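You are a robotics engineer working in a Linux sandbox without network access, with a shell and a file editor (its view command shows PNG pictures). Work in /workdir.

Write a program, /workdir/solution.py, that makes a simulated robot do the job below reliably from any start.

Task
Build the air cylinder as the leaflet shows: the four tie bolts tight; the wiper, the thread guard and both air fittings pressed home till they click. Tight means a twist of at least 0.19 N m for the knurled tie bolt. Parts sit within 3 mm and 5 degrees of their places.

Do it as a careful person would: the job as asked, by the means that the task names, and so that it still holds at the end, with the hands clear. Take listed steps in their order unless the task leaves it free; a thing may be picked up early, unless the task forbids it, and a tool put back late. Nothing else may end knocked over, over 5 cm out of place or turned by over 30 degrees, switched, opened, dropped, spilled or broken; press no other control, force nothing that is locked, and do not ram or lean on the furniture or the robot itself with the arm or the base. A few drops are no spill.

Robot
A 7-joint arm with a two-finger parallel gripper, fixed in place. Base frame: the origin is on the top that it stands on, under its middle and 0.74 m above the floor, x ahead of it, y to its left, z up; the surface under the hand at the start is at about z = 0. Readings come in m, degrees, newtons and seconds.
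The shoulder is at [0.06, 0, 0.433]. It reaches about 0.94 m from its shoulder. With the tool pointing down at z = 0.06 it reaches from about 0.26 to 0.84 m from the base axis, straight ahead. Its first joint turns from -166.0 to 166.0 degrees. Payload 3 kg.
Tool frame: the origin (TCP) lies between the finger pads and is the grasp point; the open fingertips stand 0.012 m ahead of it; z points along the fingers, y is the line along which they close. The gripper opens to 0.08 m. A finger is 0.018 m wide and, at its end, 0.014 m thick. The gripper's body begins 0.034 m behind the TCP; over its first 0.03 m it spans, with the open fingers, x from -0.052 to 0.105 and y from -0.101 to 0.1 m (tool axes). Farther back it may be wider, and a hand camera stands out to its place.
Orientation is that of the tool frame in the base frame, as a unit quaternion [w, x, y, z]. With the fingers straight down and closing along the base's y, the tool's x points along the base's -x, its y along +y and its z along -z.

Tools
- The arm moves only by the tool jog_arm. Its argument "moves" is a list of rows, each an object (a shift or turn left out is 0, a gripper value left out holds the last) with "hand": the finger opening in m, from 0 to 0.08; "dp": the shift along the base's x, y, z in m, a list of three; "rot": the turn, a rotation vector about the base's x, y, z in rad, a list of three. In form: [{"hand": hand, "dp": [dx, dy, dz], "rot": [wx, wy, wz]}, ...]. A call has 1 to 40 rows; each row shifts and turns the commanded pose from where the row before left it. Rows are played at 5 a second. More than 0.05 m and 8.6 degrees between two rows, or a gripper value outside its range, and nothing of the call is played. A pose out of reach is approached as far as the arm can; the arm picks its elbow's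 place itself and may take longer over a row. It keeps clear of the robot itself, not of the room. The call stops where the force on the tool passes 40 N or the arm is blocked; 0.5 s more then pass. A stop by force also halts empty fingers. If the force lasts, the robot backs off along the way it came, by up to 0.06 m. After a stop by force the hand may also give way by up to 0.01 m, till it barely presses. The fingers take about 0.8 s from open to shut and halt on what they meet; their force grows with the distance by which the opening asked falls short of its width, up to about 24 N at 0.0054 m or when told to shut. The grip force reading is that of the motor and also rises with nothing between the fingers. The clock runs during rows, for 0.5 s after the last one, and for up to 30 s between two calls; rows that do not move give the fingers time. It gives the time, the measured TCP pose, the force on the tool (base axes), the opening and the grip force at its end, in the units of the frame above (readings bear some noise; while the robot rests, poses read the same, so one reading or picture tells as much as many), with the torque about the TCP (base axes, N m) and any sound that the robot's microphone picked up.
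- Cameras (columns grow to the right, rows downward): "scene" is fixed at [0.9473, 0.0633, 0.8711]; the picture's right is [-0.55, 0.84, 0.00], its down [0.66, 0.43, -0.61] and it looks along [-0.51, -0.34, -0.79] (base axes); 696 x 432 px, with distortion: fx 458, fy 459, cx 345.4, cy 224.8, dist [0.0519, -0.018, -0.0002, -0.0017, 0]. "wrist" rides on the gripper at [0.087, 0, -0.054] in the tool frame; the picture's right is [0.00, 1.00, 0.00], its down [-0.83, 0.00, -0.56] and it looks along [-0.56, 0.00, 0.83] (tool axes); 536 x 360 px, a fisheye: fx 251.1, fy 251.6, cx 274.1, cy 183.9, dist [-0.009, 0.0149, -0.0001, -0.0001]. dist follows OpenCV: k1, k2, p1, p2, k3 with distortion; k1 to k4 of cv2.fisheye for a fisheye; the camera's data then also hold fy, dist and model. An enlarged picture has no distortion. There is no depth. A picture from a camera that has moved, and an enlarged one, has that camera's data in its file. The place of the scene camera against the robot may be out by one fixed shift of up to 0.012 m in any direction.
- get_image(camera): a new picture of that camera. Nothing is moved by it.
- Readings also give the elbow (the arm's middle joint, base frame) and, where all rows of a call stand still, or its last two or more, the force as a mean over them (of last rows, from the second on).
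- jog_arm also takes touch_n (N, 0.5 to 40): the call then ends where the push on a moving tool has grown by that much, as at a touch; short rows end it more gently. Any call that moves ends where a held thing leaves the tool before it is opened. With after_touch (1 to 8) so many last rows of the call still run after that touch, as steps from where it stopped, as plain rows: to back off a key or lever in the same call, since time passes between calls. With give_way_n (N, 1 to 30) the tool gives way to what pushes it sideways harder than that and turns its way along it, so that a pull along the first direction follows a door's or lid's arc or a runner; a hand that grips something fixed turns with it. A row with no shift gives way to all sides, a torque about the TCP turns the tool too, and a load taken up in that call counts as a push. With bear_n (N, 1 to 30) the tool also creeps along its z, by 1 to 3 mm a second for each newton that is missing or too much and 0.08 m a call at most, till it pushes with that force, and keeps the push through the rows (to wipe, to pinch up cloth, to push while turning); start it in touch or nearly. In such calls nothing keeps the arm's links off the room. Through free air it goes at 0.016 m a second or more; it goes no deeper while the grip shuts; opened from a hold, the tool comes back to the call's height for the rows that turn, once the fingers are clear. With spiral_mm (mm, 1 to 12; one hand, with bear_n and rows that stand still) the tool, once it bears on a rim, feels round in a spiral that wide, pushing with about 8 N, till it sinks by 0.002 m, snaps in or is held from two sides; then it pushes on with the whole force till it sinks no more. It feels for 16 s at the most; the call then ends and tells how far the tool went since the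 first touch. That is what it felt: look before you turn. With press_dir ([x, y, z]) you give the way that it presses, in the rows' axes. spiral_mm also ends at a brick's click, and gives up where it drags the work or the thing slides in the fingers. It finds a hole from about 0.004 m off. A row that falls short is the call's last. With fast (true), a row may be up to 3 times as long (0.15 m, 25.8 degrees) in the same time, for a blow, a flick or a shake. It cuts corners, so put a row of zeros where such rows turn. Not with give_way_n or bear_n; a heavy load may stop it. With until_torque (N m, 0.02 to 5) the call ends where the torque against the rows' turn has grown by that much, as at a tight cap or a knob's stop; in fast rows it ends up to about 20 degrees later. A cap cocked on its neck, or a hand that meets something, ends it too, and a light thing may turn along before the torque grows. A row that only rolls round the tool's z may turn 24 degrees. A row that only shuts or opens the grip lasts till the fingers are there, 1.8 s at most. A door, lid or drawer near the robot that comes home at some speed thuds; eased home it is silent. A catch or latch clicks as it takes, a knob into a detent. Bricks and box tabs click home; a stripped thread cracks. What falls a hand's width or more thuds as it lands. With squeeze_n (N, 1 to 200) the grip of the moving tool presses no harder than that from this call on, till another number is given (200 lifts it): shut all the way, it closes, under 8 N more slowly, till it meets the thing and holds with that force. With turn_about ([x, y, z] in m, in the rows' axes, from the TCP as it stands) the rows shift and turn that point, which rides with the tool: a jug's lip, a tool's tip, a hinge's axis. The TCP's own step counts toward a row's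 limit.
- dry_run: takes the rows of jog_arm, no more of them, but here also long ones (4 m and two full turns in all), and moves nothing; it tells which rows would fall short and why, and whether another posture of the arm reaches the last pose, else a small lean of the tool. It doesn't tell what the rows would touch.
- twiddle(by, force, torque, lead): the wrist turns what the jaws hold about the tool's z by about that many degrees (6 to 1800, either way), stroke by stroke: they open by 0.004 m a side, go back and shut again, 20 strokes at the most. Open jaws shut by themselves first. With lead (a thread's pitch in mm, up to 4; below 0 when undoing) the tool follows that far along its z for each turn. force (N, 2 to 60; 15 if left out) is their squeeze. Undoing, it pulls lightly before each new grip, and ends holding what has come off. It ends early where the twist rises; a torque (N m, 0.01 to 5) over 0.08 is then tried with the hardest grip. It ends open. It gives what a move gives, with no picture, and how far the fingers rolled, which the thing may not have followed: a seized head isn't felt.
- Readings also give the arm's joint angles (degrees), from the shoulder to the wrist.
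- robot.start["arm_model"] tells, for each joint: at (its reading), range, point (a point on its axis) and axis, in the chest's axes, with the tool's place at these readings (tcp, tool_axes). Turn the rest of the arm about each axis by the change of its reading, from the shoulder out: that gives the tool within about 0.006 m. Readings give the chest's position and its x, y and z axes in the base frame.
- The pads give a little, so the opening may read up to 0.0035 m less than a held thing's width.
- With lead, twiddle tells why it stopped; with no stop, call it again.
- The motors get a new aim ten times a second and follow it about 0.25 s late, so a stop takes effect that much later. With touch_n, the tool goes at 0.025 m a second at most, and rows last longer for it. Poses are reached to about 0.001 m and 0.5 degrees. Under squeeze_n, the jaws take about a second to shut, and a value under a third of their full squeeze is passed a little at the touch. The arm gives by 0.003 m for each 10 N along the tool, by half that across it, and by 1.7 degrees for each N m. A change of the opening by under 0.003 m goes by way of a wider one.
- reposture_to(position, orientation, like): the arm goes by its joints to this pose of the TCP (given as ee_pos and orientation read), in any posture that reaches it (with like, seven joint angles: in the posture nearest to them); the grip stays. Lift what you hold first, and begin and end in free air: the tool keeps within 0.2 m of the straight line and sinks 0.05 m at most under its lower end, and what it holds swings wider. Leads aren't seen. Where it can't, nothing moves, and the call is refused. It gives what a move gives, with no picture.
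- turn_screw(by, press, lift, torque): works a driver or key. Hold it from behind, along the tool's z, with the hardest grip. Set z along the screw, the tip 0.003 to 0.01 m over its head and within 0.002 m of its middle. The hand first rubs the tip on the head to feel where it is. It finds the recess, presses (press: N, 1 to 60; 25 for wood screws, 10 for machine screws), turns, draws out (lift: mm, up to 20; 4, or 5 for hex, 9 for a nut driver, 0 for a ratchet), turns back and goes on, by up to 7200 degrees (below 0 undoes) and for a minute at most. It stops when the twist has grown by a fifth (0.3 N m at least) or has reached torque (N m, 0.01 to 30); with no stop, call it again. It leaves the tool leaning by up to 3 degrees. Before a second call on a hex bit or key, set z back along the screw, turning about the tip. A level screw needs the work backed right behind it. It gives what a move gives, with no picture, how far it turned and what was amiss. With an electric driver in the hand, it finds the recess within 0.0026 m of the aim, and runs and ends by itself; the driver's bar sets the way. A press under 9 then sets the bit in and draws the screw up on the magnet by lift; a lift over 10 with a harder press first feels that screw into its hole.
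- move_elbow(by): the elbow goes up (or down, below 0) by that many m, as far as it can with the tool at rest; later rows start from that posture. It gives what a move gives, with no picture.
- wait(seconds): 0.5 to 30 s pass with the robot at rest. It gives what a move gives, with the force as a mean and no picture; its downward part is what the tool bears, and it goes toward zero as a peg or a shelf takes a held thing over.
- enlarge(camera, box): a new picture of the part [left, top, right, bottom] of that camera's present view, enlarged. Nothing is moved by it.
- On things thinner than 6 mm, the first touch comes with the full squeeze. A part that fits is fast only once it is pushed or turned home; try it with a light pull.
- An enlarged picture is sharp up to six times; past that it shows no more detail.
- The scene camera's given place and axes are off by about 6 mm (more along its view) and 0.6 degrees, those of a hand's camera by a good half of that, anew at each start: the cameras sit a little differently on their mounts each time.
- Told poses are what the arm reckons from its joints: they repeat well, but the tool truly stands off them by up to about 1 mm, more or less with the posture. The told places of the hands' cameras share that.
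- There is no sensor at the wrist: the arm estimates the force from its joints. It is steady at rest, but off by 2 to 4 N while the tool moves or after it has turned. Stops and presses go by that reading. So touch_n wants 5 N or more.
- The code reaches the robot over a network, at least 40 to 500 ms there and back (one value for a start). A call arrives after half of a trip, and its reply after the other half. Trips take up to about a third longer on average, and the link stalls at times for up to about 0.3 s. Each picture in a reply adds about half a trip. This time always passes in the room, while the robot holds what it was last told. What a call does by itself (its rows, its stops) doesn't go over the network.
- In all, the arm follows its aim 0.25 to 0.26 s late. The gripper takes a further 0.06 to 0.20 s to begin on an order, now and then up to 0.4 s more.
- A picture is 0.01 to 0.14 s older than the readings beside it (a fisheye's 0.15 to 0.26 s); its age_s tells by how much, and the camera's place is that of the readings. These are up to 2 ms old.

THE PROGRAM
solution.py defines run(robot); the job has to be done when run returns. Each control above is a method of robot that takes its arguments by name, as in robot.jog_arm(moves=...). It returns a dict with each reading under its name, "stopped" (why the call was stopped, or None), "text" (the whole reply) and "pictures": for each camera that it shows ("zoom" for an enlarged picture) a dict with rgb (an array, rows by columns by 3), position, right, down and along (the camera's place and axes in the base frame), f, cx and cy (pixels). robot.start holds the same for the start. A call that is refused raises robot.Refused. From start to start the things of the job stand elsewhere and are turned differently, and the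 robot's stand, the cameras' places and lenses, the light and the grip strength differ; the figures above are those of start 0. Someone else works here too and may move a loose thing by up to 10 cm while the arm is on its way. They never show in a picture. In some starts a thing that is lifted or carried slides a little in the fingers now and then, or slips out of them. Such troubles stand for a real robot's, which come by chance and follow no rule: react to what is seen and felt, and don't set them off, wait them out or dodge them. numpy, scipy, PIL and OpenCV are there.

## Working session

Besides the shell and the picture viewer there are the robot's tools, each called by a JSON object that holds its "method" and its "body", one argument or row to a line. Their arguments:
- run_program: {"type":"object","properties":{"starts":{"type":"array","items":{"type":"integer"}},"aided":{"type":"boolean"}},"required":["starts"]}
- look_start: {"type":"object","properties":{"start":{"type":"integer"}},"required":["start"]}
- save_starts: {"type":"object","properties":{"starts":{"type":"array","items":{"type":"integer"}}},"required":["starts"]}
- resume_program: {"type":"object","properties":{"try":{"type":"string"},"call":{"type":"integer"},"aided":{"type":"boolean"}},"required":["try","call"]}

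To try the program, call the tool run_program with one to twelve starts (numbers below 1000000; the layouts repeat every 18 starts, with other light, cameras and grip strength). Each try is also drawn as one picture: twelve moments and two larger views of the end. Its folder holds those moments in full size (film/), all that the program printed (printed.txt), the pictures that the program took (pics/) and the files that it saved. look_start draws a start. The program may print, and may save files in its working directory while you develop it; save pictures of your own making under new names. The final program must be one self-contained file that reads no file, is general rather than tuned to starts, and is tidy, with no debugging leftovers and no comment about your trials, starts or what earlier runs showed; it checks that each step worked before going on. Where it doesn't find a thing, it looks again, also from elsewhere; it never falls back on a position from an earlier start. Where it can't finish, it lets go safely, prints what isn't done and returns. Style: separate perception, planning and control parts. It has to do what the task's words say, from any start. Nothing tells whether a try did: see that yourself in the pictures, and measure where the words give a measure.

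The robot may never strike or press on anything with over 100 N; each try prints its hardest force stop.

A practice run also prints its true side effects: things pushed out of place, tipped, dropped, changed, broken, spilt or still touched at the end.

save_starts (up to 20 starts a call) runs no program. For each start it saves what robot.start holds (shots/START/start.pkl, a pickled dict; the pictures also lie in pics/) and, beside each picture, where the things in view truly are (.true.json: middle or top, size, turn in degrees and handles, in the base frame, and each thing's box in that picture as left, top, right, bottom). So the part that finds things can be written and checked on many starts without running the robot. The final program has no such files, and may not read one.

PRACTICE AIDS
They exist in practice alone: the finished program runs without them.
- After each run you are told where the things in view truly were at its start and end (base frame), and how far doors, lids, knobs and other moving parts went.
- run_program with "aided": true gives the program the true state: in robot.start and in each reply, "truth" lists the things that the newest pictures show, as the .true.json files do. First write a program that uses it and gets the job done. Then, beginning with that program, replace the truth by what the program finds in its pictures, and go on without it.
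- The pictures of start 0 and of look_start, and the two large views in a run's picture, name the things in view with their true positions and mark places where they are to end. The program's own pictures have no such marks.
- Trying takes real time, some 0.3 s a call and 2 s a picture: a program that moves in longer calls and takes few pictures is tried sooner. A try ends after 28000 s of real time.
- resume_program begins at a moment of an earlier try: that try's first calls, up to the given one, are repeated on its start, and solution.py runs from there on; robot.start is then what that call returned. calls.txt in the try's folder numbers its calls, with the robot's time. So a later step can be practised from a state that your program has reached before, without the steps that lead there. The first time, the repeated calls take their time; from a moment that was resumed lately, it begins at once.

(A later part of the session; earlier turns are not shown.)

```bash
cd /workdir && cat src/e_search.py src/f_bench.py
```

```text
class Overhead:
    """A view redrawn as if its camera looked straight down, as maps of its edges by direction."""

    DIRECTIONS = 12

    def __init__(self, view):
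        centre = view.on_level(view.size / 2, 0.0)
        self.eye, self.cell = view.eye, max(view.pixel_size(centre), 0.8 * MM)
        corners = np.array([view.on_level(view.size * corner, 0.0) for corner in np.ndindex(2, 2)])
        corners = np.clip(corners, centre - 350 * self.cell, centre + 350 * self.cell)
        x, y = np.meshgrid(*(np.arange(corners[:, i].min(), corners[:, i].max(), self.cell) for i in (0, 1)))
        self.grid = np.dstack([x, y, 0 * x])
        pixels = view.project(self.grid)
        slopes, covered = slopes_of(view.sample(view.rgb, pixels)), view.covers(pixels)
        self.maps = []
        for angle in np.arange(self.DIRECTIONS) * np.pi / self.DIRECTIONS:
            weight = edge_weight(contrast_across(*slopes, float(np.cos(angle)), float(np.sin(angle))) / 2)
            self.maps.append(np.uint16(255 * cv2.GaussianBlur(weight, (0, 0), 0.7) * covered))

    def search(self, kind, level, count):
        """The poses at which the rims of that kind's face are best borne out."""
        rims = kind.shape.rims(kind.face[1] * MM)
        nearer = 1 - (level + kind.face[1] * MM) / self.eye[2]
        border = int(kind.shape.radius / nearer / self.cell) + 2
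        maps, (rows, cols) = [np.pad(edges, border) for edges in self.maps], self.grid.shape[:2]
        best, best_yaw = np.zeros((rows, cols), np.uint16), np.zeros((rows, cols))
        for yaw in np.arange(0, max(kind.symmetry, 1), min(4.0, 0.2 / kind.shape.radius)):
            offsets = np.round(rims[:, :3] @ turn("z", yaw).T * MM / nearer / self.cell).astype(int) + border
            normals = np.degrees(np.arctan2(rims[:, 4], rims[:, 3])) + yaw + 90
            score = np.zeros_like(best)
            for (x, y, _), direction in zip(offsets, np.round(normals / 180 * self.DIRECTIONS).astype(int)):
                score += maps[direction % self.DIRECTIONS][y:y + rows, x:x + cols]
            best_yaw[score > best] = yaw
            best = np.maximum(best, score)
        poses = []
        for _ in range(count):
            row, col = np.unravel_index(np.argmax(best), best.shape)
            face = self.eye + (self.grid[row, col] - self.eye) * nearer
            poses.append(frame(turn("z", best_yaw[row, col]), (*face[:2], level)))
            cv2.circle(best, (int(col), int(row)), 10, 0, -1)
        return poses


def tool_of(reply):
    return frame(Rotation.from_quat(np.roll(reply["orientation"], -1)).as_matrix(), reply["ee_pos"])


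def camera_of(picture):
    axes = np.array([picture["right"], picture["down"], picture["along"]]).T
    return frame(Rotation.from_matrix(axes).as_matrix(), picture["position"])


def fingers_of(tool, opening):
    return [(FINGER, tool @ frame(turn("z", side)) @ frame(None, (0, opening / 2, 0))) for side in (0, 180)]


class Camera:
    """The wrist camera and its place on the tool."""

    def __init__(self, robot):
        picture = robot.start["pictures"]["wrist"]
        self.robot, self.focal = robot, picture["f"]
        self.centre, self.size = np.array([picture["cx"], picture["cy"]]), np.array(picture["rgb"].shape[1::-1])
        self.told_mount = inverse(tool_of(robot.start)) @ camera_of(picture)
        self.mount = self.told_mount

    def take(self, tool, opening, point, radius):
        """An enlarged view of all that lies within radius of point."""
        x, y, z = local = apply(inverse(tool @ self.mount), point)
        middle = self.centre + self.focal * np.arctan2(np.hypot(x, y), z) * unit((x, y))
        half = int(np.clip(self.focal * np.arctan(radius / norm(local)), 40, self.size.min() / 2 - 1))
        left, top = np.clip(np.round(middle) - half, 0, self.size - 2 * half - 1).astype(int).tolist()
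        picture = self.robot.enlarge(camera="wrist", box=[left, top, left + 2 * half, top + 2 * half])["pictures"]["zoom"]
        tool = frame(camera_of(picture)[:3, :3] @ self.told_mount[:3, :3].T, tool[:3, 3])
        return View(picture, tool, self.mount, fingers_of(tool, opening))

    def calibrate(self, sightings):
        """Corrects the mount from (view, pose of the base) pairs. Returns the base's true pose
        and how far the sightings then disagree."""
        top = (0, 0, BASE.shape.height)

        def base_of(x):
            return frame(turn("z", x[8]), (x[6], x[7], 0.0))

        def misses(x):
            rows = []
            for view, pose in sightings:
                seen, base = view.tool @ nudged(self.told_mount, x[:6]) @ inverse(view.pose) @ pose, base_of(x)
                rows += [(apply(seen, top) - apply(base, top)) / MM,
                         np.degrees(to_rotvec(seen[:3, :3] @ base[:3, :3].T)) * (1.5, 1.5, 3)]
            return np.concatenate([*rows, x[:3] / MM / 30, np.degrees(x[3:6]) / 5])

        first = sightings[0][1]
        result = optimize.least_squares(misses, [*np.zeros(6), *first[:2, 3], heading(first)], loss="soft_l1", f_scale=0.5)
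        self.mount = nudged(self.told_mount, result.x[:6])
        return base_of(result.x), float(np.std(result.fun)) * MM


HUES = {"red": (-15, 10), "orange": (10, 23), "bronze": (23, 34), "yellow": (34, 65), "green": (100, 170),
        "blue": (190, 230), "wood": (12, 45)}
SHADES = {"black": (0, 0.8), "grey": (0.6, 9), "white": (1.15, 9)}
CLEAR_FIT, FAIR_FIT = 0.6, 0.45


@dataclass(eq=False)
class Thing:
    kind: Kind
    pose: np.ndarray = None
    support: float = 0.0  # how well it was seen there; 0 when it has since been missed
    loose: bool = True

    @property
    def body(self):
        return self.kind.shape, self.pose

    @property
    def middle(self):
        return apply(self.pose, self.kind.shape.middle)


class Bench:
    """What is known of the things on the bench, and how views add to it."""

    def __init__(self):
        self.base, self.fixture, self.leaflet, self.wall = (Thing(kind, loose=False) for kind in (BASE, FIXTURE, LEAFLET, WALL))
        self.parts = [Thing(step.kind) for step in STEPS]
        self.things = [Thing(STAND, np.eye(4), loose=False), self.base, self.fixture, self.leaflet, self.wall,
                       Thing(BLOCK), *self.parts, Thing(SEAL_REST)]
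        self.table_colour = np.ones(3)

    def thing(self, kind):
        return next(thing for thing in self.things if thing.kind is kind)

    def bodies(self, *without):
        return [thing.body for thing in self.things if thing.pose is not None and thing not in without]

    def floor(self, *without):
        """The height above which no loose thing is met, wherever it may have been put."""
        tops = [thing.kind.level + thing.kind.shape.height for thing in self.things if thing.loose and thing not in without]
        return max(tops) + 0.025

    def set_base(self, pose):
        self.base.pose = self.fixture.pose = pose
        self.set_leaflet(pose @ frame(turn("y", LEAFLET_LEAN), (-0.2, 0, 0)))

    def set_leaflet(self, pose):
        """The leaflet stands before a wall, so the arm stays on this side of it."""
        self.leaflet.pose = pose
        behind = apply(inverse(self.base.pose), pose[:3, 3])[0] - 0.21
        self.wall.pose = self.base.pose @ frame(None, (behind, 0, 0))

    def has_colour(self, view, kind, pose):
        around = np.linspace(0, 2 * np.pi, 24, endpoint=False)
        radius, height = kind.face
        points = np.c_[radius * np.cos(around), radius * np.sin(around), height + 0 * around] * MM
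        colour = np.median(view.colours(apply(pose, points)), axis=0) / self.table_colour
        hue, saturation, value = cv2.cvtColor(np.float32([[colour]]), cv2.COLOR_RGB2HSV)[0, 0]
        if kind.colour in HUES:
            low, high = HUES[kind.colour]
            return saturation > 0.22 and (hue - low) % 360 <= high - low
        low, high = SHADES[kind.colour]
        return saturation * min(value, 1) < 0.2 and low <= value <= high

    def fit(self, view, thing, pose, reach=0.0):
        """The thing's pose near the given one, standing on the same level."""
        kind, others = thing.kind, self.bodies(thing)
        if reach:
            pose = slide(view, kind.shape, pose, reach, blockers=others).pose
        lean = 0.15 if kind is BOLT else 0
        freedom = freedom_of((0.004, 0.004, 0.0004), (lean, lean, 2 if kind.symmetry else 0))
        return refine([view], kind.shape, pose, freedom, others, (0, 0, kind.face[1] * MM), (3, 2, 1.5, 1))

    def find_base(self, view):
        self.table_colour = np.median(view.rgb[::4, ::4].reshape(-1, 3), axis=0)
        fits = [fit_base(view, pose) for pose in Overhead(view).search(BASE, 0.0, 3)]
        fits = [fit for fit in fits if fit.support * fit.share > CLEAR_FIT]
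        fits = [fit for fit in fits if slide(view, FIXTURE.shape, fit.pose, 0.003, blockers=[(BASE.shape, fit.pose)]).support > FAIR_FIT]
        if not fits:
            return False
        best = max(fits, key=lambda fit: fit.support * fit.share)
        self.set_base(frame(turn("z", heading(best.pose)), (*best.pose[:2, 3], 0.0)))
        return True

    def find_leaflet(self, view):
        guess = self.leaflet.pose
        poses = [nudged(guess, (*guess[:3, 1] * aside, 0, 0, np.radians(yaw))) for aside in (-0.09, 0.09) for yaw in range(-10, 11)]
        best = max((slide(view, LEAFLET.shape, pose, 0.09) for pose in poses), key=lambda fit: fit.support)
        best = refine([view], LEAFLET.shape, best.pose, freedom_of((0.01, 0.01, 0.003), (1, 1, 2)), windows=(6, 4, 3, 2, 1))
        if best.support > FAIR_FIT:
            self.set_leaflet(best.pose)
        return best.support > FAIR_FIT

    def notice(self, view, content=CLEAR_FIT):
        """Checks the loose things that a wide view should show, and searches it for those that are
        not known as well as content."""
        loose = [thing for thing in self.things if thing.loose]
        for thing in loose:
            if thing.support and view.covers(view.project(thing.middle), 20):
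                fit = self.fit(view, thing, thing.pose, 0.004)
                if fit.share > 0.7 and fit.support < 0.38:
                    thing.support = 0.0
        wanted = dict.fromkeys(thing.kind for thing in loose if thing.support < content)
        overhead = Overhead(view) if wanted else None
        for kind in wanted:
            alike = [thing for thing in loose if thing.kind is kind]
            for pose in overhead.search(kind, kind.level, 4 + 2 * len(alike)):
                if self.has_colour(view, kind, pose):
                    self.consider(view, alike, pose)

    def consider(self, view, alike, pose):
        """Takes the pose for one of several like things, if it is better founded than what is known."""
        def is_there(other):
            return other.pose is not None and norm(other.pose[:3, 3] - pose[:3, 3]) < 0.02

        thing = min(alike, key=lambda other: (not is_there(other), other.support))
        fit = self.fit(view, thing, pose)
        support = fit.support * min(fit.share / 0.75, 1.0)
        rivals = [other.support if other.loose else 1.0 for other in (self.base, *self.parts) if is_there(other)]
        if support > max(thing.support, FAIR_FIT, *rivals):
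            thing.pose, thing.support = at_height(fit.pose, pose[2, 3]), support


def fit_base(view, pose):
    freedom = freedom_of((0.01, 0.01, 0.01), (1, 1, 2))
    return refine([view], BASE.shape, pose, freedom, pivot=(0, 0, BASE.shape.height), windows=(5, 4, 3, 2, 1.5, 1, 1))


def fit_held(view, shape, hold, others):
    """The pose of a held shape that was at hold in the tool's frame and may have slid between the pads."""
    pose, axes = view.tool @ hold, view.tool[:3, :3]
    pivot = apply(inverse(hold), PAD_MIDDLE)
    freedom = freedom_of((0.002, 0.0005, 0.002), (0.7, 3, 1), axes)
    best = Fit(pose)
    for angle in (0, 5, -5, 11, -11, 18, -18):
        guess = nudged(pose, np.r_[0, 0, 0, np.radians(angle) * axes[:, 1]], pivot)
        guess = slide(view, shape, guess, 0.006 if angle else 0.003, axes.T[[0, 2]], others).pose
        fit = refine([view], shape, guess, freedom, others, pivot, (8, 5, 3, 2, 1.5, 1))
        best = max(best, fit, key=lambda fit: fit.support)
        if best.support > CLEAR_FIT:
            break
    return best


def fit_thread(view, pose):
    """A held bolt's lean toward the camera hardly shows in its outline, so it is read from where
    the dark shank gives way to the bright thread. Returns the corrected pose, or None."""
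    across, knob = view.tool[:3, 1], apply(inverse(pose) @ view.tool, PAD_MIDDLE) * UP
    facing, (radius, height) = heading(inverse(pose) @ view.tool), BOLT_THREAD
    arc = np.array([turn("z", facing + aside) @ (radius, 0, height) for aside in range(-40, 41, 10)]) * MM
    poses = [nudged(pose, np.r_[0, 0, 0, angle * across], knob) for angle in np.radians(np.arange(-15, 20, 0.05))]
    red = view.sample(view.rgb, view.project([apply(leant, arc) for leant in poses]))[..., 0].mean(1)
    rise = 12 * ndimage.gaussian_filter1d(np.log(red + 10), 4, order=1)
    steps = np.flatnonzero((rise > 0.14) & (rise == ndimage.maximum_filter1d(rise, 41)))
    return poses[steps[0]] if len(steps) else None
```

```bash
cd /workdir && cat src/g_kin.py src/h_plan.py src/i_grasp.py src/k_arm.py
```

```text
# ======================================================================================
# Planning
# ======================================================================================

TOOL_DOWN = np.diag([-1.0, 1.0, -1.0])


def tool_pose(point, yaw, pitch=0.0):
    """The tool at point. Its camera looks toward yaw, and the fingers lean that way by pitch."""
    return frame(turn("z", yaw) @ turn("y", -pitch) @ TOOL_DOWN, point)


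def tool_yaw(pose):
    return float(np.degrees(np.arctan2(-pose[0, 1], pose[1, 1])))


def tool_pitch(pose):
    return float(np.degrees(np.arctan2(-pose[2, 0], -pose[2, 2])))


class Kinematics:
    """The arm as robot.start describes it."""

    def __init__(self, start):
        model, chest = start["arm_model"], np.array(start["chest position"])
        self.zero, self.limits = np.array(model["at"]), np.array(model["range"])
        self.points, self.axes = np.array(model["point"]) + chest, unit(model["axis"])
        self.tool = frame(tool_of(start)[:3, :3], model["tcp"] + chest)
        self.shoulder = self.points[0]

    def bearing(self, point):
        return float(np.degrees(np.arctan2(point[1] - self.shoulder[1], point[0] - self.shoulder[0])))

    def distance(self, point):
        return norm((np.asarray(point) - self.shoulder)[:2])

    def forward(self, joints):
        """The tool's pose, and a point and the direction of each joint's axis."""
        rotation, shift, points, axes = np.eye(3), np.zeros(3), [], []
        for point, axis, angle in zip(self.points, self.axes, np.radians(joints - self.zero)):
            points.append(rotation @ point + shift)
            axes.append(rotation @ axis)
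            rotation = rotation @ from_rotvec(axis * angle)
            shift = points[-1] - rotation @ point
        return frame(rotation, shift) @ self.tool, np.array(points), np.array(axes)

    def solve(self, pose, seed=None, swivel=0.0, margin=3.0):
        """Joint angles for the pose, or None if it is out of reach. The elbow leans aside as it does
        in seed or, without one, by swivel."""
        low, high = self.limits[:, 0] + margin, self.limits[:, 1] - margin
        if seed is None:
            bearing, middle = self.bearing(pose[:3, 3] - 0.2 * pose[:3, 2]), self.limits[6].mean()
            seed = [bearing, 25, swivel, 125, 0, 30, middle + wrap(bearing - tool_yaw(pose) - middle)]
        joints = np.clip(seed, low, high)
        for step in range(40):
            tool, points, axes = self.forward(joints)
            miss = np.r_[pose[:3, 3] - tool[:3, 3], 0.3 * cv2.Rodrigues(pose[:3, :3] @ tool[:3, :3].T)[0][:, 0]]
            if step > 6 and norm(miss) < 2e-4:
                return joints
            jacobian = np.c_[np.cross(axes, tool[:3, 3] - points), 0.3 * axes].T
            pull = np.array([0, 0, 1.0, 0, 0.3, 0, 0]) * (2e-3 if step < 7 else 0.0)
            matrix = jacobian.T @ jacobian + np.diag(pull + 2e-5 + 0.01 * norm(miss))
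            change = np.degrees(np.linalg.solve(matrix, jacobian.T @ miss - pull * np.radians(joints - seed)))
            joints = np.clip(joints + change * min(1.0, 30.0 / (np.abs(change).max() + 1e-9)), low, high)
        return None




@dataclass
class Stance:
    pose: np.ndarray
    joints: np.ndarray


def box_gap(points, boxes):
    """The least distance of points from boxes (n, 3, 2), by the axis along which it is widest."""
    gaps = np.maximum(boxes[:, None, :, 0] - points, points - boxes[:, None, :, 1])
    return float(gaps.max(-1).min(initial=1.0))


def box_corners(boxes):
    return np.array([corner for sides in boxes for corner in itertools.product(*sides)])


def segment_gap(points, a, b):
    share = np.clip((points - a) @ (b - a) / norm(b - a) ** 2, 0, 1)
    return float(np.linalg.norm(points - a - share[:, None] * (b - a), axis=1).min(initial=1.0))


class Space:
    """The room that obstacles leave to the arm, for one opening of the hand and one load."""

    BODY = np.array([[(-21, 21), (-102, 102), (-44, -34)], [(-31, 31), (-102, 102), (-110, -44)],
                     [(-52, -28), (-17, 17), (-82, -43)], [(76, 110), (-14, 14), (-82, -47)],
                     [(28, 85), (-10, 10), (-98, -66)], [(-44, 44), (-44, 44), (-210, -110)],
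                     [(-35, 35), (-90, 0), (-155, -112)]]) * MM
    BODY_CORNERS = box_corners(BODY)
    BODY_MARGIN = 0.005
    FREE_AIR = 0.022
    EASY_REACH = 0.5

    def __init__(self, kinematics, obstacles, opening, load=None):
        self.kinematics, self.load = kinematics, load
        self.points = np.vstack([apply(pose, shape.cloud) for shape, pose in obstacles])
        self.fingers = np.array([[(-wide, wide), sorted((side * opening / 2 / MM, side * (opening / 2 / MM + thick))), span]
                                 for wide, thick, span in ((9, 15, (-6, 12)), (10, 21, (-17, -6)), (11, 26, (-34, -17)))
                                 for side in (-1, 1)]) * MM
        if load:
            self.load_box = np.c_[load[0].low, load[0].high][None] * MM

    def stance(self, pose, seed=None):
        """The arm at pose with its links clear, near seed if that is given; or None."""
        for swivel in (0, 20, -20, 40, -40) if seed is None else (0,):
            joints = self.kinematics.solve(pose, seed, swivel)
            if joints is None and not swivel:
                break
            if joints is not None and self.arm_gap(joints) > (0.004 if seed is None else 0):
                return Stance(pose, joints)
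        return None

    def lowest(self, pose):
        corners = [self.BODY_CORNERS, box_corners(self.fingers[:2])]
        if self.load:
            corners.append(apply(self.load[1], box_corners(self.load_box)))
        return float(apply(pose, np.vstack(corners))[:, 2].min())

    def hand_gap(self, pose):
        """The clearance of the hand; its body has to keep farther off than its fingers."""
        local = apply(inverse(pose), self.points)
        local = local[np.all(np.abs(local - (0.02, 0, -0.1)) < 0.18, axis=1)]
        gap = min(box_gap(local, self.BODY), apply(pose, self.BODY_CORNERS)[:, 2].min()) - self.BODY_MARGIN
        return min(gap, box_gap(local, self.fingers))

    def arm_gap(self, joints):
        tool, points, axes = self.kinematics.forward(joints)
        elbow, wrist = points[3], points[4]
        near = self.points[self.points[:, 2] > min(elbow[2], wrist[2]) - 0.2]
        bulge = wrist + 0.075 * axes[5]
        links = ((elbow, wrist), (wrist, apply(tool, (0, 0, -0.207))), (wrist - 0.03 * axes[5], bulge),
                 (bulge, bulge + 0.2 * unit(elbow - wrist)))
        return min(wrist[2], bulge[2], *(segment_gap(near, *link) for link in links)) - 0.062

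    def load_gap(self, pose):
        return box_gap(apply(inverse(pose @ self.load[1]), self.points), self.load_box) if self.load else 1.0

    def gap(self, stance):
        return min(self.hand_gap(stance.pose), self.arm_gap(stance.joints), self.load_gap(stance.pose))

    def line_is_clear(self, a, b):
        """Whether a straight shift keeps its distance, or at least the distance that it starts with."""
        shift = b.pose[:3, 3] - a.pose[:3, 3]
        poses = [shifted(a.pose, share * shift) for share in np.linspace(0, 1, int(norm(shift) / 0.012) + 2)]
        for gap in (self.hand_gap, self.load_gap):
            least = min(gap(a.pose) - 2 * MM, 0.008)
            if any(gap(pose) < least for pose in poses[1:]):
                return False
        return True

    def swing_is_clear(self, a, b, floor):
        for share in np.linspace(0, 1, int(np.abs(b.joints - a.joints).max() / 4) + 3):
            joints = a.joints + share * (b.joints - a.joints)
            pose = self.kinematics.forward(joints)[0]
            if self.lowest(pose) < floor - 0.015 or self.gap(Stance(pose, joints)) < self.FREE_AIR:
                return False
        return True

    def way_up(self, start, floor):
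        """Stances, joined by straight lines, from start to where hand and load are above floor."""
        rise = floor - self.lowest(start.pose)
        if rise < 2 * MM:
            return [start]
        point = start.pose[:3, 3]
        bearing = self.kinematics.bearing(point) + (0 if self.kinematics.distance(point) < self.EASY_REACH else 180)
        backward = tool_yaw(start.pose) + (180 if tool_pitch(start.pose) > 0 else 0)
        for length in (0, 0.02, 0.04, 0.07, 0.1, 0.14, 0.18, 0.23):
            for way in (*(bearing + swerve for swerve in (0, 35, -35, 70, -70)), backward) if length else (0,):
                aside = length * turn("z", way)[:, 0]
                top = self.stance(shifted(start.pose, aside + rise * UP), start.joints)
                if top is None:
                    continue
                for across, up in ((0.5, 0.5), (0.5, 0.08), (1, 0.3), (0, 0.4)) if length else ((0, 0.5),):
                    via = self.stance(shifted(start.pose, across * aside + up * rise * UP), start.joints)
                    if via and self.line_is_clear(start, via) and self.line_is_clear(via, top):
                        return [start, top] if across == up or not length else [start, via, top]
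        return None

    def route(self, start, goal, floor):
        """The way up from start and the way down to goal, whose tops a swing by the joints links."""
        for height in np.arange(floor, 0.36, 0.035):
            up, down = self.way_up(start, height), self.way_up(goal, height)
            if up and down and self.swing_is_clear(up[-1], down[-1], floor):
                return up, down[::-1]
        return None

    def viewpoints(self, mount, point, distance, floor, joints, yaws=range(0, 360, 30)):
        """Stances from which the camera sees point from that distance, the handiest first.
        They look down at a slant, since flat faces glare when they are seen square on."""
        options = []
        for yaw, pitch in itertools.product(yaws, (0, 15, 30)):
            sight = tool_pose((0, 0, 0), yaw, pitch + 20)[:3, 2]
            pose = tool_pose(point - distance * sight, yaw, pitch) @ frame(None, -mount[:3, 3])
            stance = self.stance(raised(pose, max(floor - self.lowest(pose), 0)))
            if stance and self.kinematics.distance(pose[:3, 3]) > 0.3:
                options.append((effort(joints, stance.joints) + 4 * pitch, stance))
        for _, stance in sorted(options, key=lambda option: option[0]):
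            eye = apply(stance.pose, mount[:3, 3])
            if self.gap(stance) > self.FREE_AIR and not STAND.shape.hides(eye, np.array([point]))[0]:
                yield stance


def effort(a, b):
    return float(np.abs(a - b) @ (0.5, 0.5, 0.3, 0.3, 0.2, 0.2, 0.25))


PAD = np.array([(x, 0, z) for x in np.linspace(-9, 9, 19) for z in np.linspace(-5.5, 12, 18)]) * MM
PITCHES = (0, 10, -10, 18, -20, 25, -30, 32, -38, -43, -48, -56)


def grasp_pose(step, pose, yaw, pitch):
    """The tool's pose, for about that yaw and pitch, with the pads' contact centred on the part's axis."""
    shape, (tips, top) = step.kind.shape, np.array(step.grip) * MM
    ground = apply(pose, shape.cloud)[:, 2].min() + 1.2 * MM
    if tilt(pose) > 135:
        pose, tips, top = shape.flipped(pose), 1.5 * MM, shape.height - tips + 1.5 * MM
    axes, axis = tool_pose((0, 0, 0), yaw, pitch)[:3, :3], pose[:3, 2]
    axes = aligning(axes[:, 1], unit(axes[:, 1] - axis * (axis @ axes[:, 1]))) @ axes
    pad = PAD @ axes.T @ pose[:3, :3]
    contact = pad[pad[:, 2] <= pad[:, 2].min() + top - tips].mean(0)
    tool = frame(axes, apply(pose, (-contact[0], -contact[1], tips - pad[:, 2].min())))
    return raised(tool, max(ground - apply(tool, PAD)[:, 2].min(), 0.0))


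def pitch_of(hold):
    """The pitch at which the hand holds the part upright."""
    return float(np.degrees(np.arctan2(-hold[0, 2], -hold[2, 2])))


def opening_for(step):
    return min(step.width * MM + 0.014, 0.08)


def best_stances(space, poses, joints):
    """The stances for those (pose, cost) options that are in reach and clear, the best first."""
    options = []
    for pose, cost in poses:
        gap = space.hand_gap(pose)
        stance = space.stance(pose) if gap > 0.5 * MM else None
        if stance:
            slack = np.abs(space.kinematics.limits - stance.joints[:, None]).min()
            cost += effort(joints, stance.joints) + 10 * max(15 - gap / MM, 0) + 8 * max(15 - slack, 0)
            options.append((cost + abs(stance.joints[2]), stance))
    return [stance for _, stance in sorted(options, key=lambda option: option[0])]


def grasps(space, step, pose, joints):
    """Stances that grip a part at pose; those with which it is best put in come first."""
    if 30 < tilt(pose) < 150:
        along = np.degrees(np.arctan2(pose[1, 2], pose[0, 2]))
        yaws = [(along, 0), (along + 180, 0)]
    elif step.kind.symmetry:
        yaws = [(heading(pose) + yaw, abs(wrap(2 * yaw + 180))) for yaw in range(0, 360, 15)]
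    else:
        yaws = [(yaw, 0) for yaw in range(0, 360, 10)]
    groups = {}
    for pitch, (yaw, cost) in itertools.product({*step.pitches, *PITCHES}, yaws):
        tool = grasp_pose(step, pose, yaw, pitch)
        misfits = wrap(pitch_of(step.kind.handier(inverse(tool) @ pose)) - np.array(step.pitches))
        groups.setdefault(round(min(np.abs(misfits) / 4 + np.arange(len(misfits)))), []).append((tool, cost))
    for misfit in sorted(groups):
        yield from best_stances(space, groups[misfit], joints)


def placings(space, kind, seat, hold, joints):
    """Stances that put a part, held at hold in the tool's frame, at seat."""
    facing = tool_yaw(seat @ inverse(hold)) - heading(seat)
    spins = [0] if kind.symmetry else np.arange(0, 360, 15) - facing
    return best_stances(space, [(seat @ frame(turn("z", spin)) @ inverse(hold), 0) for spin in spins], joints)


def standoff(space, beside, thing, grasp):
    """The stance just before a grasp, from which the hand goes straight to it; None if there is no room.
    beside is the space without the thing."""
    points = apply(thing.pose, thing.kind.shape.cloud) - grasp.pose[:3, 3]
    for back in (-grasp.pose[:3, 2], UP):
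        between = np.abs(points @ np.cross(back, grasp.pose[:3, 1])) < 0.015
        stance = space.stance(shifted(grasp.pose, back * (0.034 + max(points[between] @ back))), grasp.joints)
        if stance and space.gap(stance) > 0 and beside.line_is_clear(grasp, stance):
            return stance
    return None


# ======================================================================================
# Control
# ======================================================================================

class Setback(Exception):
    """A step did not go as planned."""


class Arm:
    """The arm's moves and its last readings. Its joints stick a little, so moves are reckoned
    from the commanded pose (aim) and not from the measured one."""

    STILL = {"rot": [0.0, 0.0, 0.0]}

    def __init__(self, robot):
        self.robot, self.kinematics = robot, Kinematics(robot.start)
        self.gripping, self.clicks = False, 0
        self.note(robot.start)

    def note(self, reply, aim=None, at_rest=False):
        """Takes in a reply. Returns why the call was stopped, or None."""
        self.reply, self.at_rest = reply, at_rest
        self.pose, self.joints, self.opening = tool_of(reply), np.array(reply["joint angles"]), reply["opening"]
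        self.aim = self.pose if aim is None or reply["stopped"] else aim
        self.clicks += sum(line.count("click") for line in reply["text"].splitlines() if line.startswith("heard"))
        if self.gripping and self.opening < 0.004:
            self.gripping = False
            raise Setback("it slipped out of the fingers")
        return reply["stopped"]

    @property
    def stance(self):
        return Stance(self.aim, self.joints)

    def rest(self):
        if not self.at_rest:
            self.note(self.robot.wait(seconds=0.5), self.aim, True)

    def path(self, poses, hand=None, **options):
        """Goes through the poses, five a second. Returns why it was stopped, or None."""
        poses = [self.aim, *poses]
        rows = [{"dp": (b - a)[:3, 3].tolist(), "rot": to_rotvec(b[:3, :3] @ a[:3, :3].T).tolist()} for a, b in zip(poses, poses[1:])]
        if hand is not None:
            rows[0]["hand"] = float(hand)
        stopped = self.note(self.robot.jog_arm(moves=[*rows, self.STILL], **options), poses[-1], True)
        if stopped and "on the row's line" in stopped:
            way = unit(poses[-1][:3, 3] - poses[0][:3, 3])
            self.aim = shifted(poses[-1], way * (way @ (self.pose - poses[-1])[:3, 3]))
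        return stopped

    def line(self, goal, speed=0.2, **options):
        """Moves straight to goal. Returns why it was stopped, or None."""
        change = np.r_[(goal - self.aim)[:3, 3], to_rotvec(goal[:3, :3] @ self.aim[:3, :3].T)]
        count = int(np.clip(np.ceil(max(norm(change[:3]) / (0.2 * speed), norm(change[3:]) / 0.1)), 1, 39))
        return self.path([nudged(self.aim, change * row / count) for row in range(1, count + 1)], **options)

    def move(self, goal, speed=0.2, **options):
        """Moves straight to goal through free air."""
        self.expect(goal, self.line(goal, min(speed, 0.12) if self.gripping else speed, **options))

    def swing(self, stance):
        """Goes by the joints; a swing that is refused as too wide is made in halves."""
        orientation = np.roll(Rotation.from_matrix(stance.pose[:3, :3]).as_quat(), 1)
        try:
            reply = self.robot.reposture_to(
                position=stance.pose[:3, 3].tolist(), orientation=orientation.tolist(), like=stance.joints.tolist())
        except self.robot.Refused as refusal:
            if np.abs(stance.joints - self.joints).max() < 20:
                raise Setback(f"the arm found no way ({refusal})") from None
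            halfway = (self.joints + stance.joints) / 2
            self.swing(Stance(self.kinematics.forward(halfway)[0], halfway))
            self.swing(stance)
        else:
            self.expect(stance.pose, self.note(reply, stance.pose))

    def expect(self, pose, stopped):
        if stopped or norm(pose[:3, 3] - self.pose[:3, 3]) > 0.012:
            self.aim = self.pose
            raise Setback(f"the arm fell short ({stopped or 'out of reach'})")

    def lower(self, goal, rims):
        """Sinks to goal till it touches, slowly where it passes rims (heights over goal)."""
        height, heights = self.aim[2, 3] - goal[2, 3], []
        while height > 0 or not heights:
            free = min((height - rim - 0.003 for rim in rims if height > rim - 0.0025), default=1.0)
            height = max(height - np.clip(free, 0.0015, 0.045), 0.0)
            heights.append(height)
        return self.path([raised(goal, height) for height in heights], touch_n=7)

    def press(self, depth, force):
        """Pushes straight down, slowly, by depth or till the push has grown by force."""
        return self.line(raised(self.aim, -depth), 0.005, touch_n=force)

    def open_hand(self, opening):
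        self.gripping = False
        self.note(self.robot.jog_arm(moves=[{"hand": float(opening)}, self.STILL]), self.aim, True)

    def shut_hand(self):
        self.open_hand(0.0)
        self.gripping = self.opening >= 0.004

    def screw(self, angle, torque):
        """Turns the bolt between the fingers. Returns why it stopped, or None, and how far it turned."""
        self.gripping = False
        stopped = self.note(self.robot.twiddle(by=float(angle), torque=torque, lead=BOLT_PITCH))
        return stopped, self.reply.get("fingers rolled", 0.0)
```

```bash
cd /workdir && cat src/m_job.py
```

```text
class Handler:
    """Looking, travelling, gripping and letting go."""

    def __init__(self, robot):
        self.arm, self.camera, self.bench = Arm(robot), Camera(robot), Bench()
        self.held, self.hold = None, None

    def space(self, *without, opening=None):
        load = (self.held.kind.shape, self.hold) if self.held else None
        opening = self.arm.opening if opening is None else opening
        return Space(self.arm.kinematics, self.bench.bodies(self.held, *without), opening, load)

    def look(self, point, radius):
        self.arm.rest()
        view = self.camera.take(self.arm.pose, self.arm.opening, point, radius)
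        if self.held:
            self.held.pose = view.tool @ self.hold
        return view

    def set_out(self, space, stances, floor=None):
        """Goes to the top of the way down to the first stance that has a route; returns that way."""
        for stance in itertools.islice(stances, 10):
            route = space.route(self.arm.stance, stance, floor or self.bench.floor(self.held))
            if route:
                up, down = route
                self.follow(up)
                self.arm.swing(down[0])
                return down
        return None

    def follow(self, way):
        for stance in way[1:]:
            self.arm.move(stance.pose)

    def go_to(self, space, stances, floor=None):
        way = self.set_out(space, stances, floor)
        self.follow(way or ())
        return bool(way)

    def visit(self, point, distance, floor=None, **options):
        space, floor = self.space(), floor or self.bench.floor()
        return self.go_to(space, space.viewpoints(self.camera.mount, point, distance, floor, self.arm.joints, **options), floor)

    def find_base(self):
        """Looks down from where the hand starts, and then round about."""
        above = at_height(self.arm.pose, 0.42)
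        self.arm.line(above)
        bearing = self.arm.kinematics.bearing(above[:3, 3])
        for yaw, pitch in ((0, -15), (0, 10), (90, 10), (180, 10), (-90, 10)):
            stance = self.space().stance(tool_pose(above[:3, 3], bearing + yaw, pitch))
            if stance:
                self.arm.swing(stance)
                if self.bench.find_base(self.look(apply(stance.pose, (-0.07, 0, 0.4)), 0.32)):
                    return
        raise Setback("the base was not found")

    def calibrate(self):
        """Learns the camera's mount and the base's pose from views of the base from all sides."""
        base, sightings = self.bench.base, []
        bearing = self.arm.kinematics.bearing(base.middle)
        for yaw, distance in ((-90, 0.24), (0, 0.24), (90, 0.24), (180, 0.24), (135, 0.34), (-45, 0.34),
                              (45, 0.28), (150, 0.28), (-70, 0.28)):
            if self.visit(base.middle, distance, yaws=[bearing + yaw]):
                view = self.look(base.middle, 0.085)
                guesses = [slide(view, BASE.shape, raised(base.pose, z * MM), 0.018) for z in (-6, -2, 2, 6)]
                fit = fit_base(view, max(guesses, key=lambda guess: guess.support).pose)
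                if fit.support > 0.5:
                    sightings.append((view, fit.pose))
            if len(sightings) == 6:
                break
        if len(sightings) < 3:
            raise Setback("the base was not seen clearly enough to calibrate the camera")
        pose, spread = self.camera.calibrate(sightings)
        dbg('calibrated', len(sightings), spread / MM, pose[:3, 3] / MM, heading(pose))
        self.bench.set_base(pose)

    def find_leaflet(self):
        for yaw in (180, 160, 200):
            middle = self.bench.leaflet.middle
            if self.visit(middle, 0.42, 0.28, yaws=[heading(self.bench.base.pose) + yaw]):
                if self.bench.find_leaflet(self.look(middle, 0.35)):
                    return

    def survey(self, content):
        kinematics = self.arm.kinematics
        for x, y in ((-0.09, 0), (-0.09, 0.32), (0.16, 0.32), (0.16, 0), (0.16, -0.32), (-0.09, -0.32)):
            point = apply(self.bench.base.pose, (x, y, 0))
            point += max(0.27 - kinematics.distance(point), 0) * turn("z", kinematics.bearing(point))[:, 0]
            if self.visit(point, 0.5, 0.25):
                self.bench.notice(self.look(point, 0.26), content)

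    def seek(self, thing):
        """Looks for a thing round where it last was, and then all over the bench."""
        if thing.pose is not None:
            point = thing.middle * (1, 1, 0)
            if self.visit(point, 0.36):
                self.bench.notice(self.look(point, 0.18))
        if not thing.support:
            self.survey(CLEAR_FIT)
        if not thing.support:
            raise Setback("it was not found")

    def approach(self, step, thing, stances):
        """Brings the open hand close before the thing, ready for one of the stances that grip it,
        and looks whether anything has been moved. Returns the pose at which to grip."""
        opening = opening_for(step)
        if abs(self.arm.opening - opening) > 2 * MM:
            self.rise()
            self.arm.open_hand(opening)
        space, beside = self.space(), self.space(thing)
        way = self.set_out(space, filter(None, (standoff(space, beside, thing, stance) for stance in stances)))
        if not way:
            raise Setback("it is out of the hand's reach")
        before = [other.pose for other in self.bench.things]
        self.bench.notice(self.look(thing.middle, 0.2))
        if not thing.support or any(has_moved(pose, other.pose) for pose, other in zip(before, self.bench.things)):
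            raise Setback("something has been moved")
        self.follow(way)
        fit = self.bench.fit(self.look(thing.middle, thing.kind.shape.reach + 0.008), thing, thing.pose, 0.005)
        dbg('close look', fit.support, (fit.pose - thing.pose)[:3, 3] / MM, tilt(fit.pose), 'pitch', tool_pitch(self.arm.aim))
        if fit.support < 0.4:
            thing.support = 0.0
            raise Setback("it is not where it was seen")
        aim = self.arm.aim
        planned, grasp = (grasp_pose(step, pose, tool_yaw(aim), tool_pitch(aim)) for pose in (thing.pose, fit.pose))
        thing.pose = fit.pose
        self.arm.move(shifted(grasp, 0.8 * (aim - planned)[:3, 3]))
        return grasp

    def grip(self, step, thing, grasp):
        arm = self.arm
        arm.move(grasp, touch_n=8)
        arm.shut_hand()
        if not -4.5 < arm.opening / MM - step.width < 1.5:
            arm.open_hand(opening_for(step))
            raise Setback("the fingers did not close on it")
        hold = inverse(arm.pose) @ thing.pose
        hold[1, 3] -= apply(hold, (0, 0, np.mean(step.grip) * MM))[1]
        self.held, self.hold = thing, thing.kind.handier(hold)
        depth = BLOCK.shape.height - thing.kind.level if thing.kind.sunk else 0.0
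        arm.move(raised(arm.aim, depth + 0.008), 0.06)

    def measure_hold(self):
        """Looks how the part sits between the fingers."""
        shape = self.held.kind.shape
        view = self.look(apply(self.arm.pose @ self.hold, shape.middle), shape.reach + 0.006)
        fit = fit_held(view, shape, self.hold, self.bench.bodies(self.held))
        pose = fit_thread(view, fit.pose) if self.held.kind is BOLT else fit.pose
        if fit.support > 0.4 and pose is not None:
            dbg('hold', fit.support, (inverse(view.tool) @ pose - self.hold)[:3, 3] / MM, pitch_of(inverse(view.tool) @ pose))
            self.hold, self.held.pose = inverse(view.tool) @ pose, pose

    def let_go(self, step):
        self.arm.open_hand(step.width * MM + 0.006)
        self.held.pose, self.held = self.arm.pose @ self.hold, None

    def rise(self):
        """Lifts the empty hand straight up till the fingers are free to open and shut."""
        spaces = [self.space(opening=opening) for opening in (0.0, 0.027, 0.054, 0.08)]
        for height in np.arange(0.0, 0.2, 0.008):
            if min(space.hand_gap(raised(self.arm.aim, height)) for space in spaces) > 0.008:
                break
        if height:
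            self.arm.line(raised(self.arm.aim, height), 0.1)


def has_moved(before, after):
    return after is not None and (before is None or norm(after[:3, 3] - before[:3, 3]) > 0.012)


# ======================================================================================
# The job
# ======================================================================================

class Job(Handler):
    TRIALS = np.array([(0, 0, 0), (0, 0, 0), (1.2, 0, 0), (-1.2, 0, 0), (0, 1.2, 0), (0, -1.2, 0)]) * MM
    TORQUE = 0.25

    def seat_of(self, step, mate=None):
        mate = self.bench.thing(step.mate).pose if mate is None else mate
        return mate @ frame(turn("z", step.yaw), np.array(step.seat) * MM)

    def hover_of(self, step):
        """The height over its seat from which a part is lowered."""
        rod = self.bench.thing(ROD)
        if not rod.loose and step.seat[:2] == (0, 0):
            return rod.pose[2, 3] + ROD.shape.height + 0.014 - self.seat_of(step)[2, 3]
        return step.gates[0] * MM + 0.022

    def hovers(self, step, thing, hold):
        """Stances from which a part that is held like that can be lowered into its place."""
        space = Space(self.arm.kinematics, self.bench.bodies(thing), step.width * MM + 0.006)
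        lowest = raised(self.seat_of(step), (step.release + step.slack / 2) * MM)
        for stance in placings(space, step.kind, lowest, hold, self.arm.joints):
            hover = space.stance(raised(stance.pose, self.hover_of(step) - (step.release + step.slack / 2) * MM), stance.joints)
            if hover and space.gap(hover) > 0:
                yield hover

    def sight_seat(self, step):
        """The seat as it appears from the arm's present posture."""
        mate = self.bench.thing(step.mate)
        view = self.look(mate.middle, mate.kind.shape.reach)
        freedom = freedom_of((0.001, 0.001, 0.0005), (0, 0, 0.5 if mate.kind.symmetry else 0))
        fit = refine([view], mate.kind.shape, mate.pose, freedom, self.bench.bodies(mate), windows=(4, 3, 2, 1.5, 1))
        dbg('mate', fit.support, fit.share, (fit.pose - mate.pose)[:3, 3] / MM, wrap(heading(fit.pose) - heading(mate.pose)))
        return self.seat_of(step, fit.pose if fit.support > FAIR_FIT else None)

    def fetch(self, step, thing):
        if not thing.support:
            self.seek(thing)
        stances = grasps(self.space(thing, opening=opening_for(step)), step, thing.pose, self.arm.joints)

        def needs_regrip(stance):
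            return next(self.hovers(step, thing, step.kind.handier(inverse(stance.pose) @ thing.pose)), None) is None

        best = sorted(itertools.islice(stances, 8), key=needs_regrip) if step.kind.symmetry else []
        self.grip(step, thing, self.approach(step, thing, itertools.chain(best, stances)))

    def insert(self, step, thing):
        """Lowers the held part into its place; where it catches, lifts it and aims anew."""
        arm, hover = self.arm, self.hover_of(step)
        for trial in self.TRIALS:
            self.measure_hold()
            seat = self.sight_seat(step)
            if not thing.kind.symmetry:
                seat = frame(aligning(thing.pose[:3, 2], UP) @ thing.pose[:3, :3], seat[:3, 3])
            goal = shifted(seat @ inverse(self.hold), turn("z", tool_yaw(arm.aim)) @ trial)
            arm.move(raised(goal, hover - 0.004), 0.05)
            enough = (step.gates[-1] - 3 if step.clicks else step.release + step.slack) * MM
            bottom = (step.release or -4) * MM
            for _ in step.gates:
                arm.lower(raised(goal, bottom), np.array([*step.gates, step.release]) * MM - bottom)
                dbg('down', (apply(arm.pose, self.hold[:3, 3]) - seat[:3, 3]) / MM)
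                if (arm.pose - goal)[2, 3] < enough or arm.press(0.008, 13):
                    break
            if (arm.pose - goal)[2, 3] < enough:
                return
            dbg('CAUGHT', (apply(arm.pose, self.hold[:3, 3]) - seat[:3, 3]) / MM)
            arm.move(raised(goal, hover), 0.04)
        raise Setback("it did not go in")

    def press_home(self, step):
        """Presses the held part till it clicks."""
        clicks = self.arm.clicks
        for force in (12, 20, 28, 35):
            self.arm.press(0.018, force)
            dbg('pressed', force, ((self.arm.pose @ self.hold) - self.seat_of(step))[:3, 3] / MM, self.arm.clicks - clicks)

    def height_over_seat(self, step, thing):
        """Looks at a part that has been put in. Returns how far it stands proud, or None if it is not seen there."""
        seat, shape, others = self.seat_of(step), thing.kind.shape, self.bench.bodies(thing)
        top = min(shape.height, 0.05)
        view = self.look(apply(seat, (*shape.middle[:2], shape.height - top / 2)), np.hypot(shape.radius, top / 2) + 0.008)
        guess = slide(view, shape, raised(seat, -0.002 * (step.kind is BOLT)), 0.005, np.array([UP, 0.2 * view.tool[:3, 1]]), others)
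        freedom = freedom_of((0.0002, 0.0002, 0.003), (0, 0, 1 if thing.kind.symmetry else 0))
        fit = refine([view], shape, guess.pose, freedom, others, prior=seat)
        dbg('seated', fit.support, fit.share, (fit.pose - seat)[:3, 3] / MM, fit.pose[2, 3] / MM, wrap(heading(fit.pose) - heading(seat)))
        if fit.support < FAIR_FIT:
            return None
        thing.pose = fit.pose
        return (fit.pose - seat)[2, 3]

    def fit_part(self, step, thing):
        self.fetch(step, thing)
        if not self.go_to(self.space(), self.hovers(step, thing, self.hold)):
            raise Setback("there is no way to its place")
        self.insert(step, thing)
        if step.clicks:
            self.press_home(step)
        self.let_go(step)
        thing.pose, thing.loose = self.seat_of(step), False
        self.rise()
        self.height_over_seat(step, thing)

    def turn_bolt(self, step, bolt, leave=None, most=2400):
        """Turns a bolt till it is tight, or till its collar stands leave (mm) over the head, by most degrees at most."""
        arm, opening = self.arm, opening_for(step)
        if abs(arm.opening - opening) > 2 * MM:
            arm.open_hand(opening)
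        space, beside = self.space(), self.space(bolt)
        stances = grasps(beside, step, bolt.pose, arm.joints)
        if not self.go_to(space, filter(None, (standoff(space, beside, bolt, stance) for stance in stances))):
            raise Setback("a bolt is out of the hand's reach")
        gap = self.height_over_seat(step, bolt) / MM + BOLT_TRAVEL
        left = most if leave is None else (gap - leave) / BOLT_PITCH * 360
        arm.move(grasp_pose(step, bolt.pose, tool_yaw(arm.aim), 0), touch_n=8)
        stopped, total = None, 0.0
        while not stopped and left - total > 20:
            stopped, rolled = arm.screw(min(left - total, 1800), self.TORQUE)
            total += rolled
        dbg('turned', gap, left, total, stopped)
        self.rise()
        self.height_over_seat(step, bolt)
        return stopped

    def tighten(self):
        bolts = [(step, thing) for step, thing in zip(STEPS, self.bench.parts) if step.kind is BOLT]
        for bolt in bolts[:2]:
            self.turn_bolt(*bolt, leave=0.8)
        for bolt in itertools.islice(itertools.cycle(bolts[:2]), 12):
            if self.turn_bolt(*bolt, most=150):
                break
        for bolt in bolts[2:] + bolts:
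            self.turn_bolt(*bolt)

    def prepare(self):
        self.find_base()
        self.calibrate()
        self.find_leaflet()
        self.survey(0.8)

    def do(self, index):
        step, thing = STEPS[index], self.bench.parts[index]
        if step.kind is BUSH:
            self.tighten()
            dbg('=====', 'bush proper')
        for attempt in range(3):
            try:
                self.fit_part(step, thing)
                return
            except Setback as setback:
                print(thing.kind.name, setback)
                if self.held:
                    raise

    def run(self):
        self.prepare()
        for index in range(len(STEPS)):
            self.do(index)


def run(robot):
    Job(robot).run()
```

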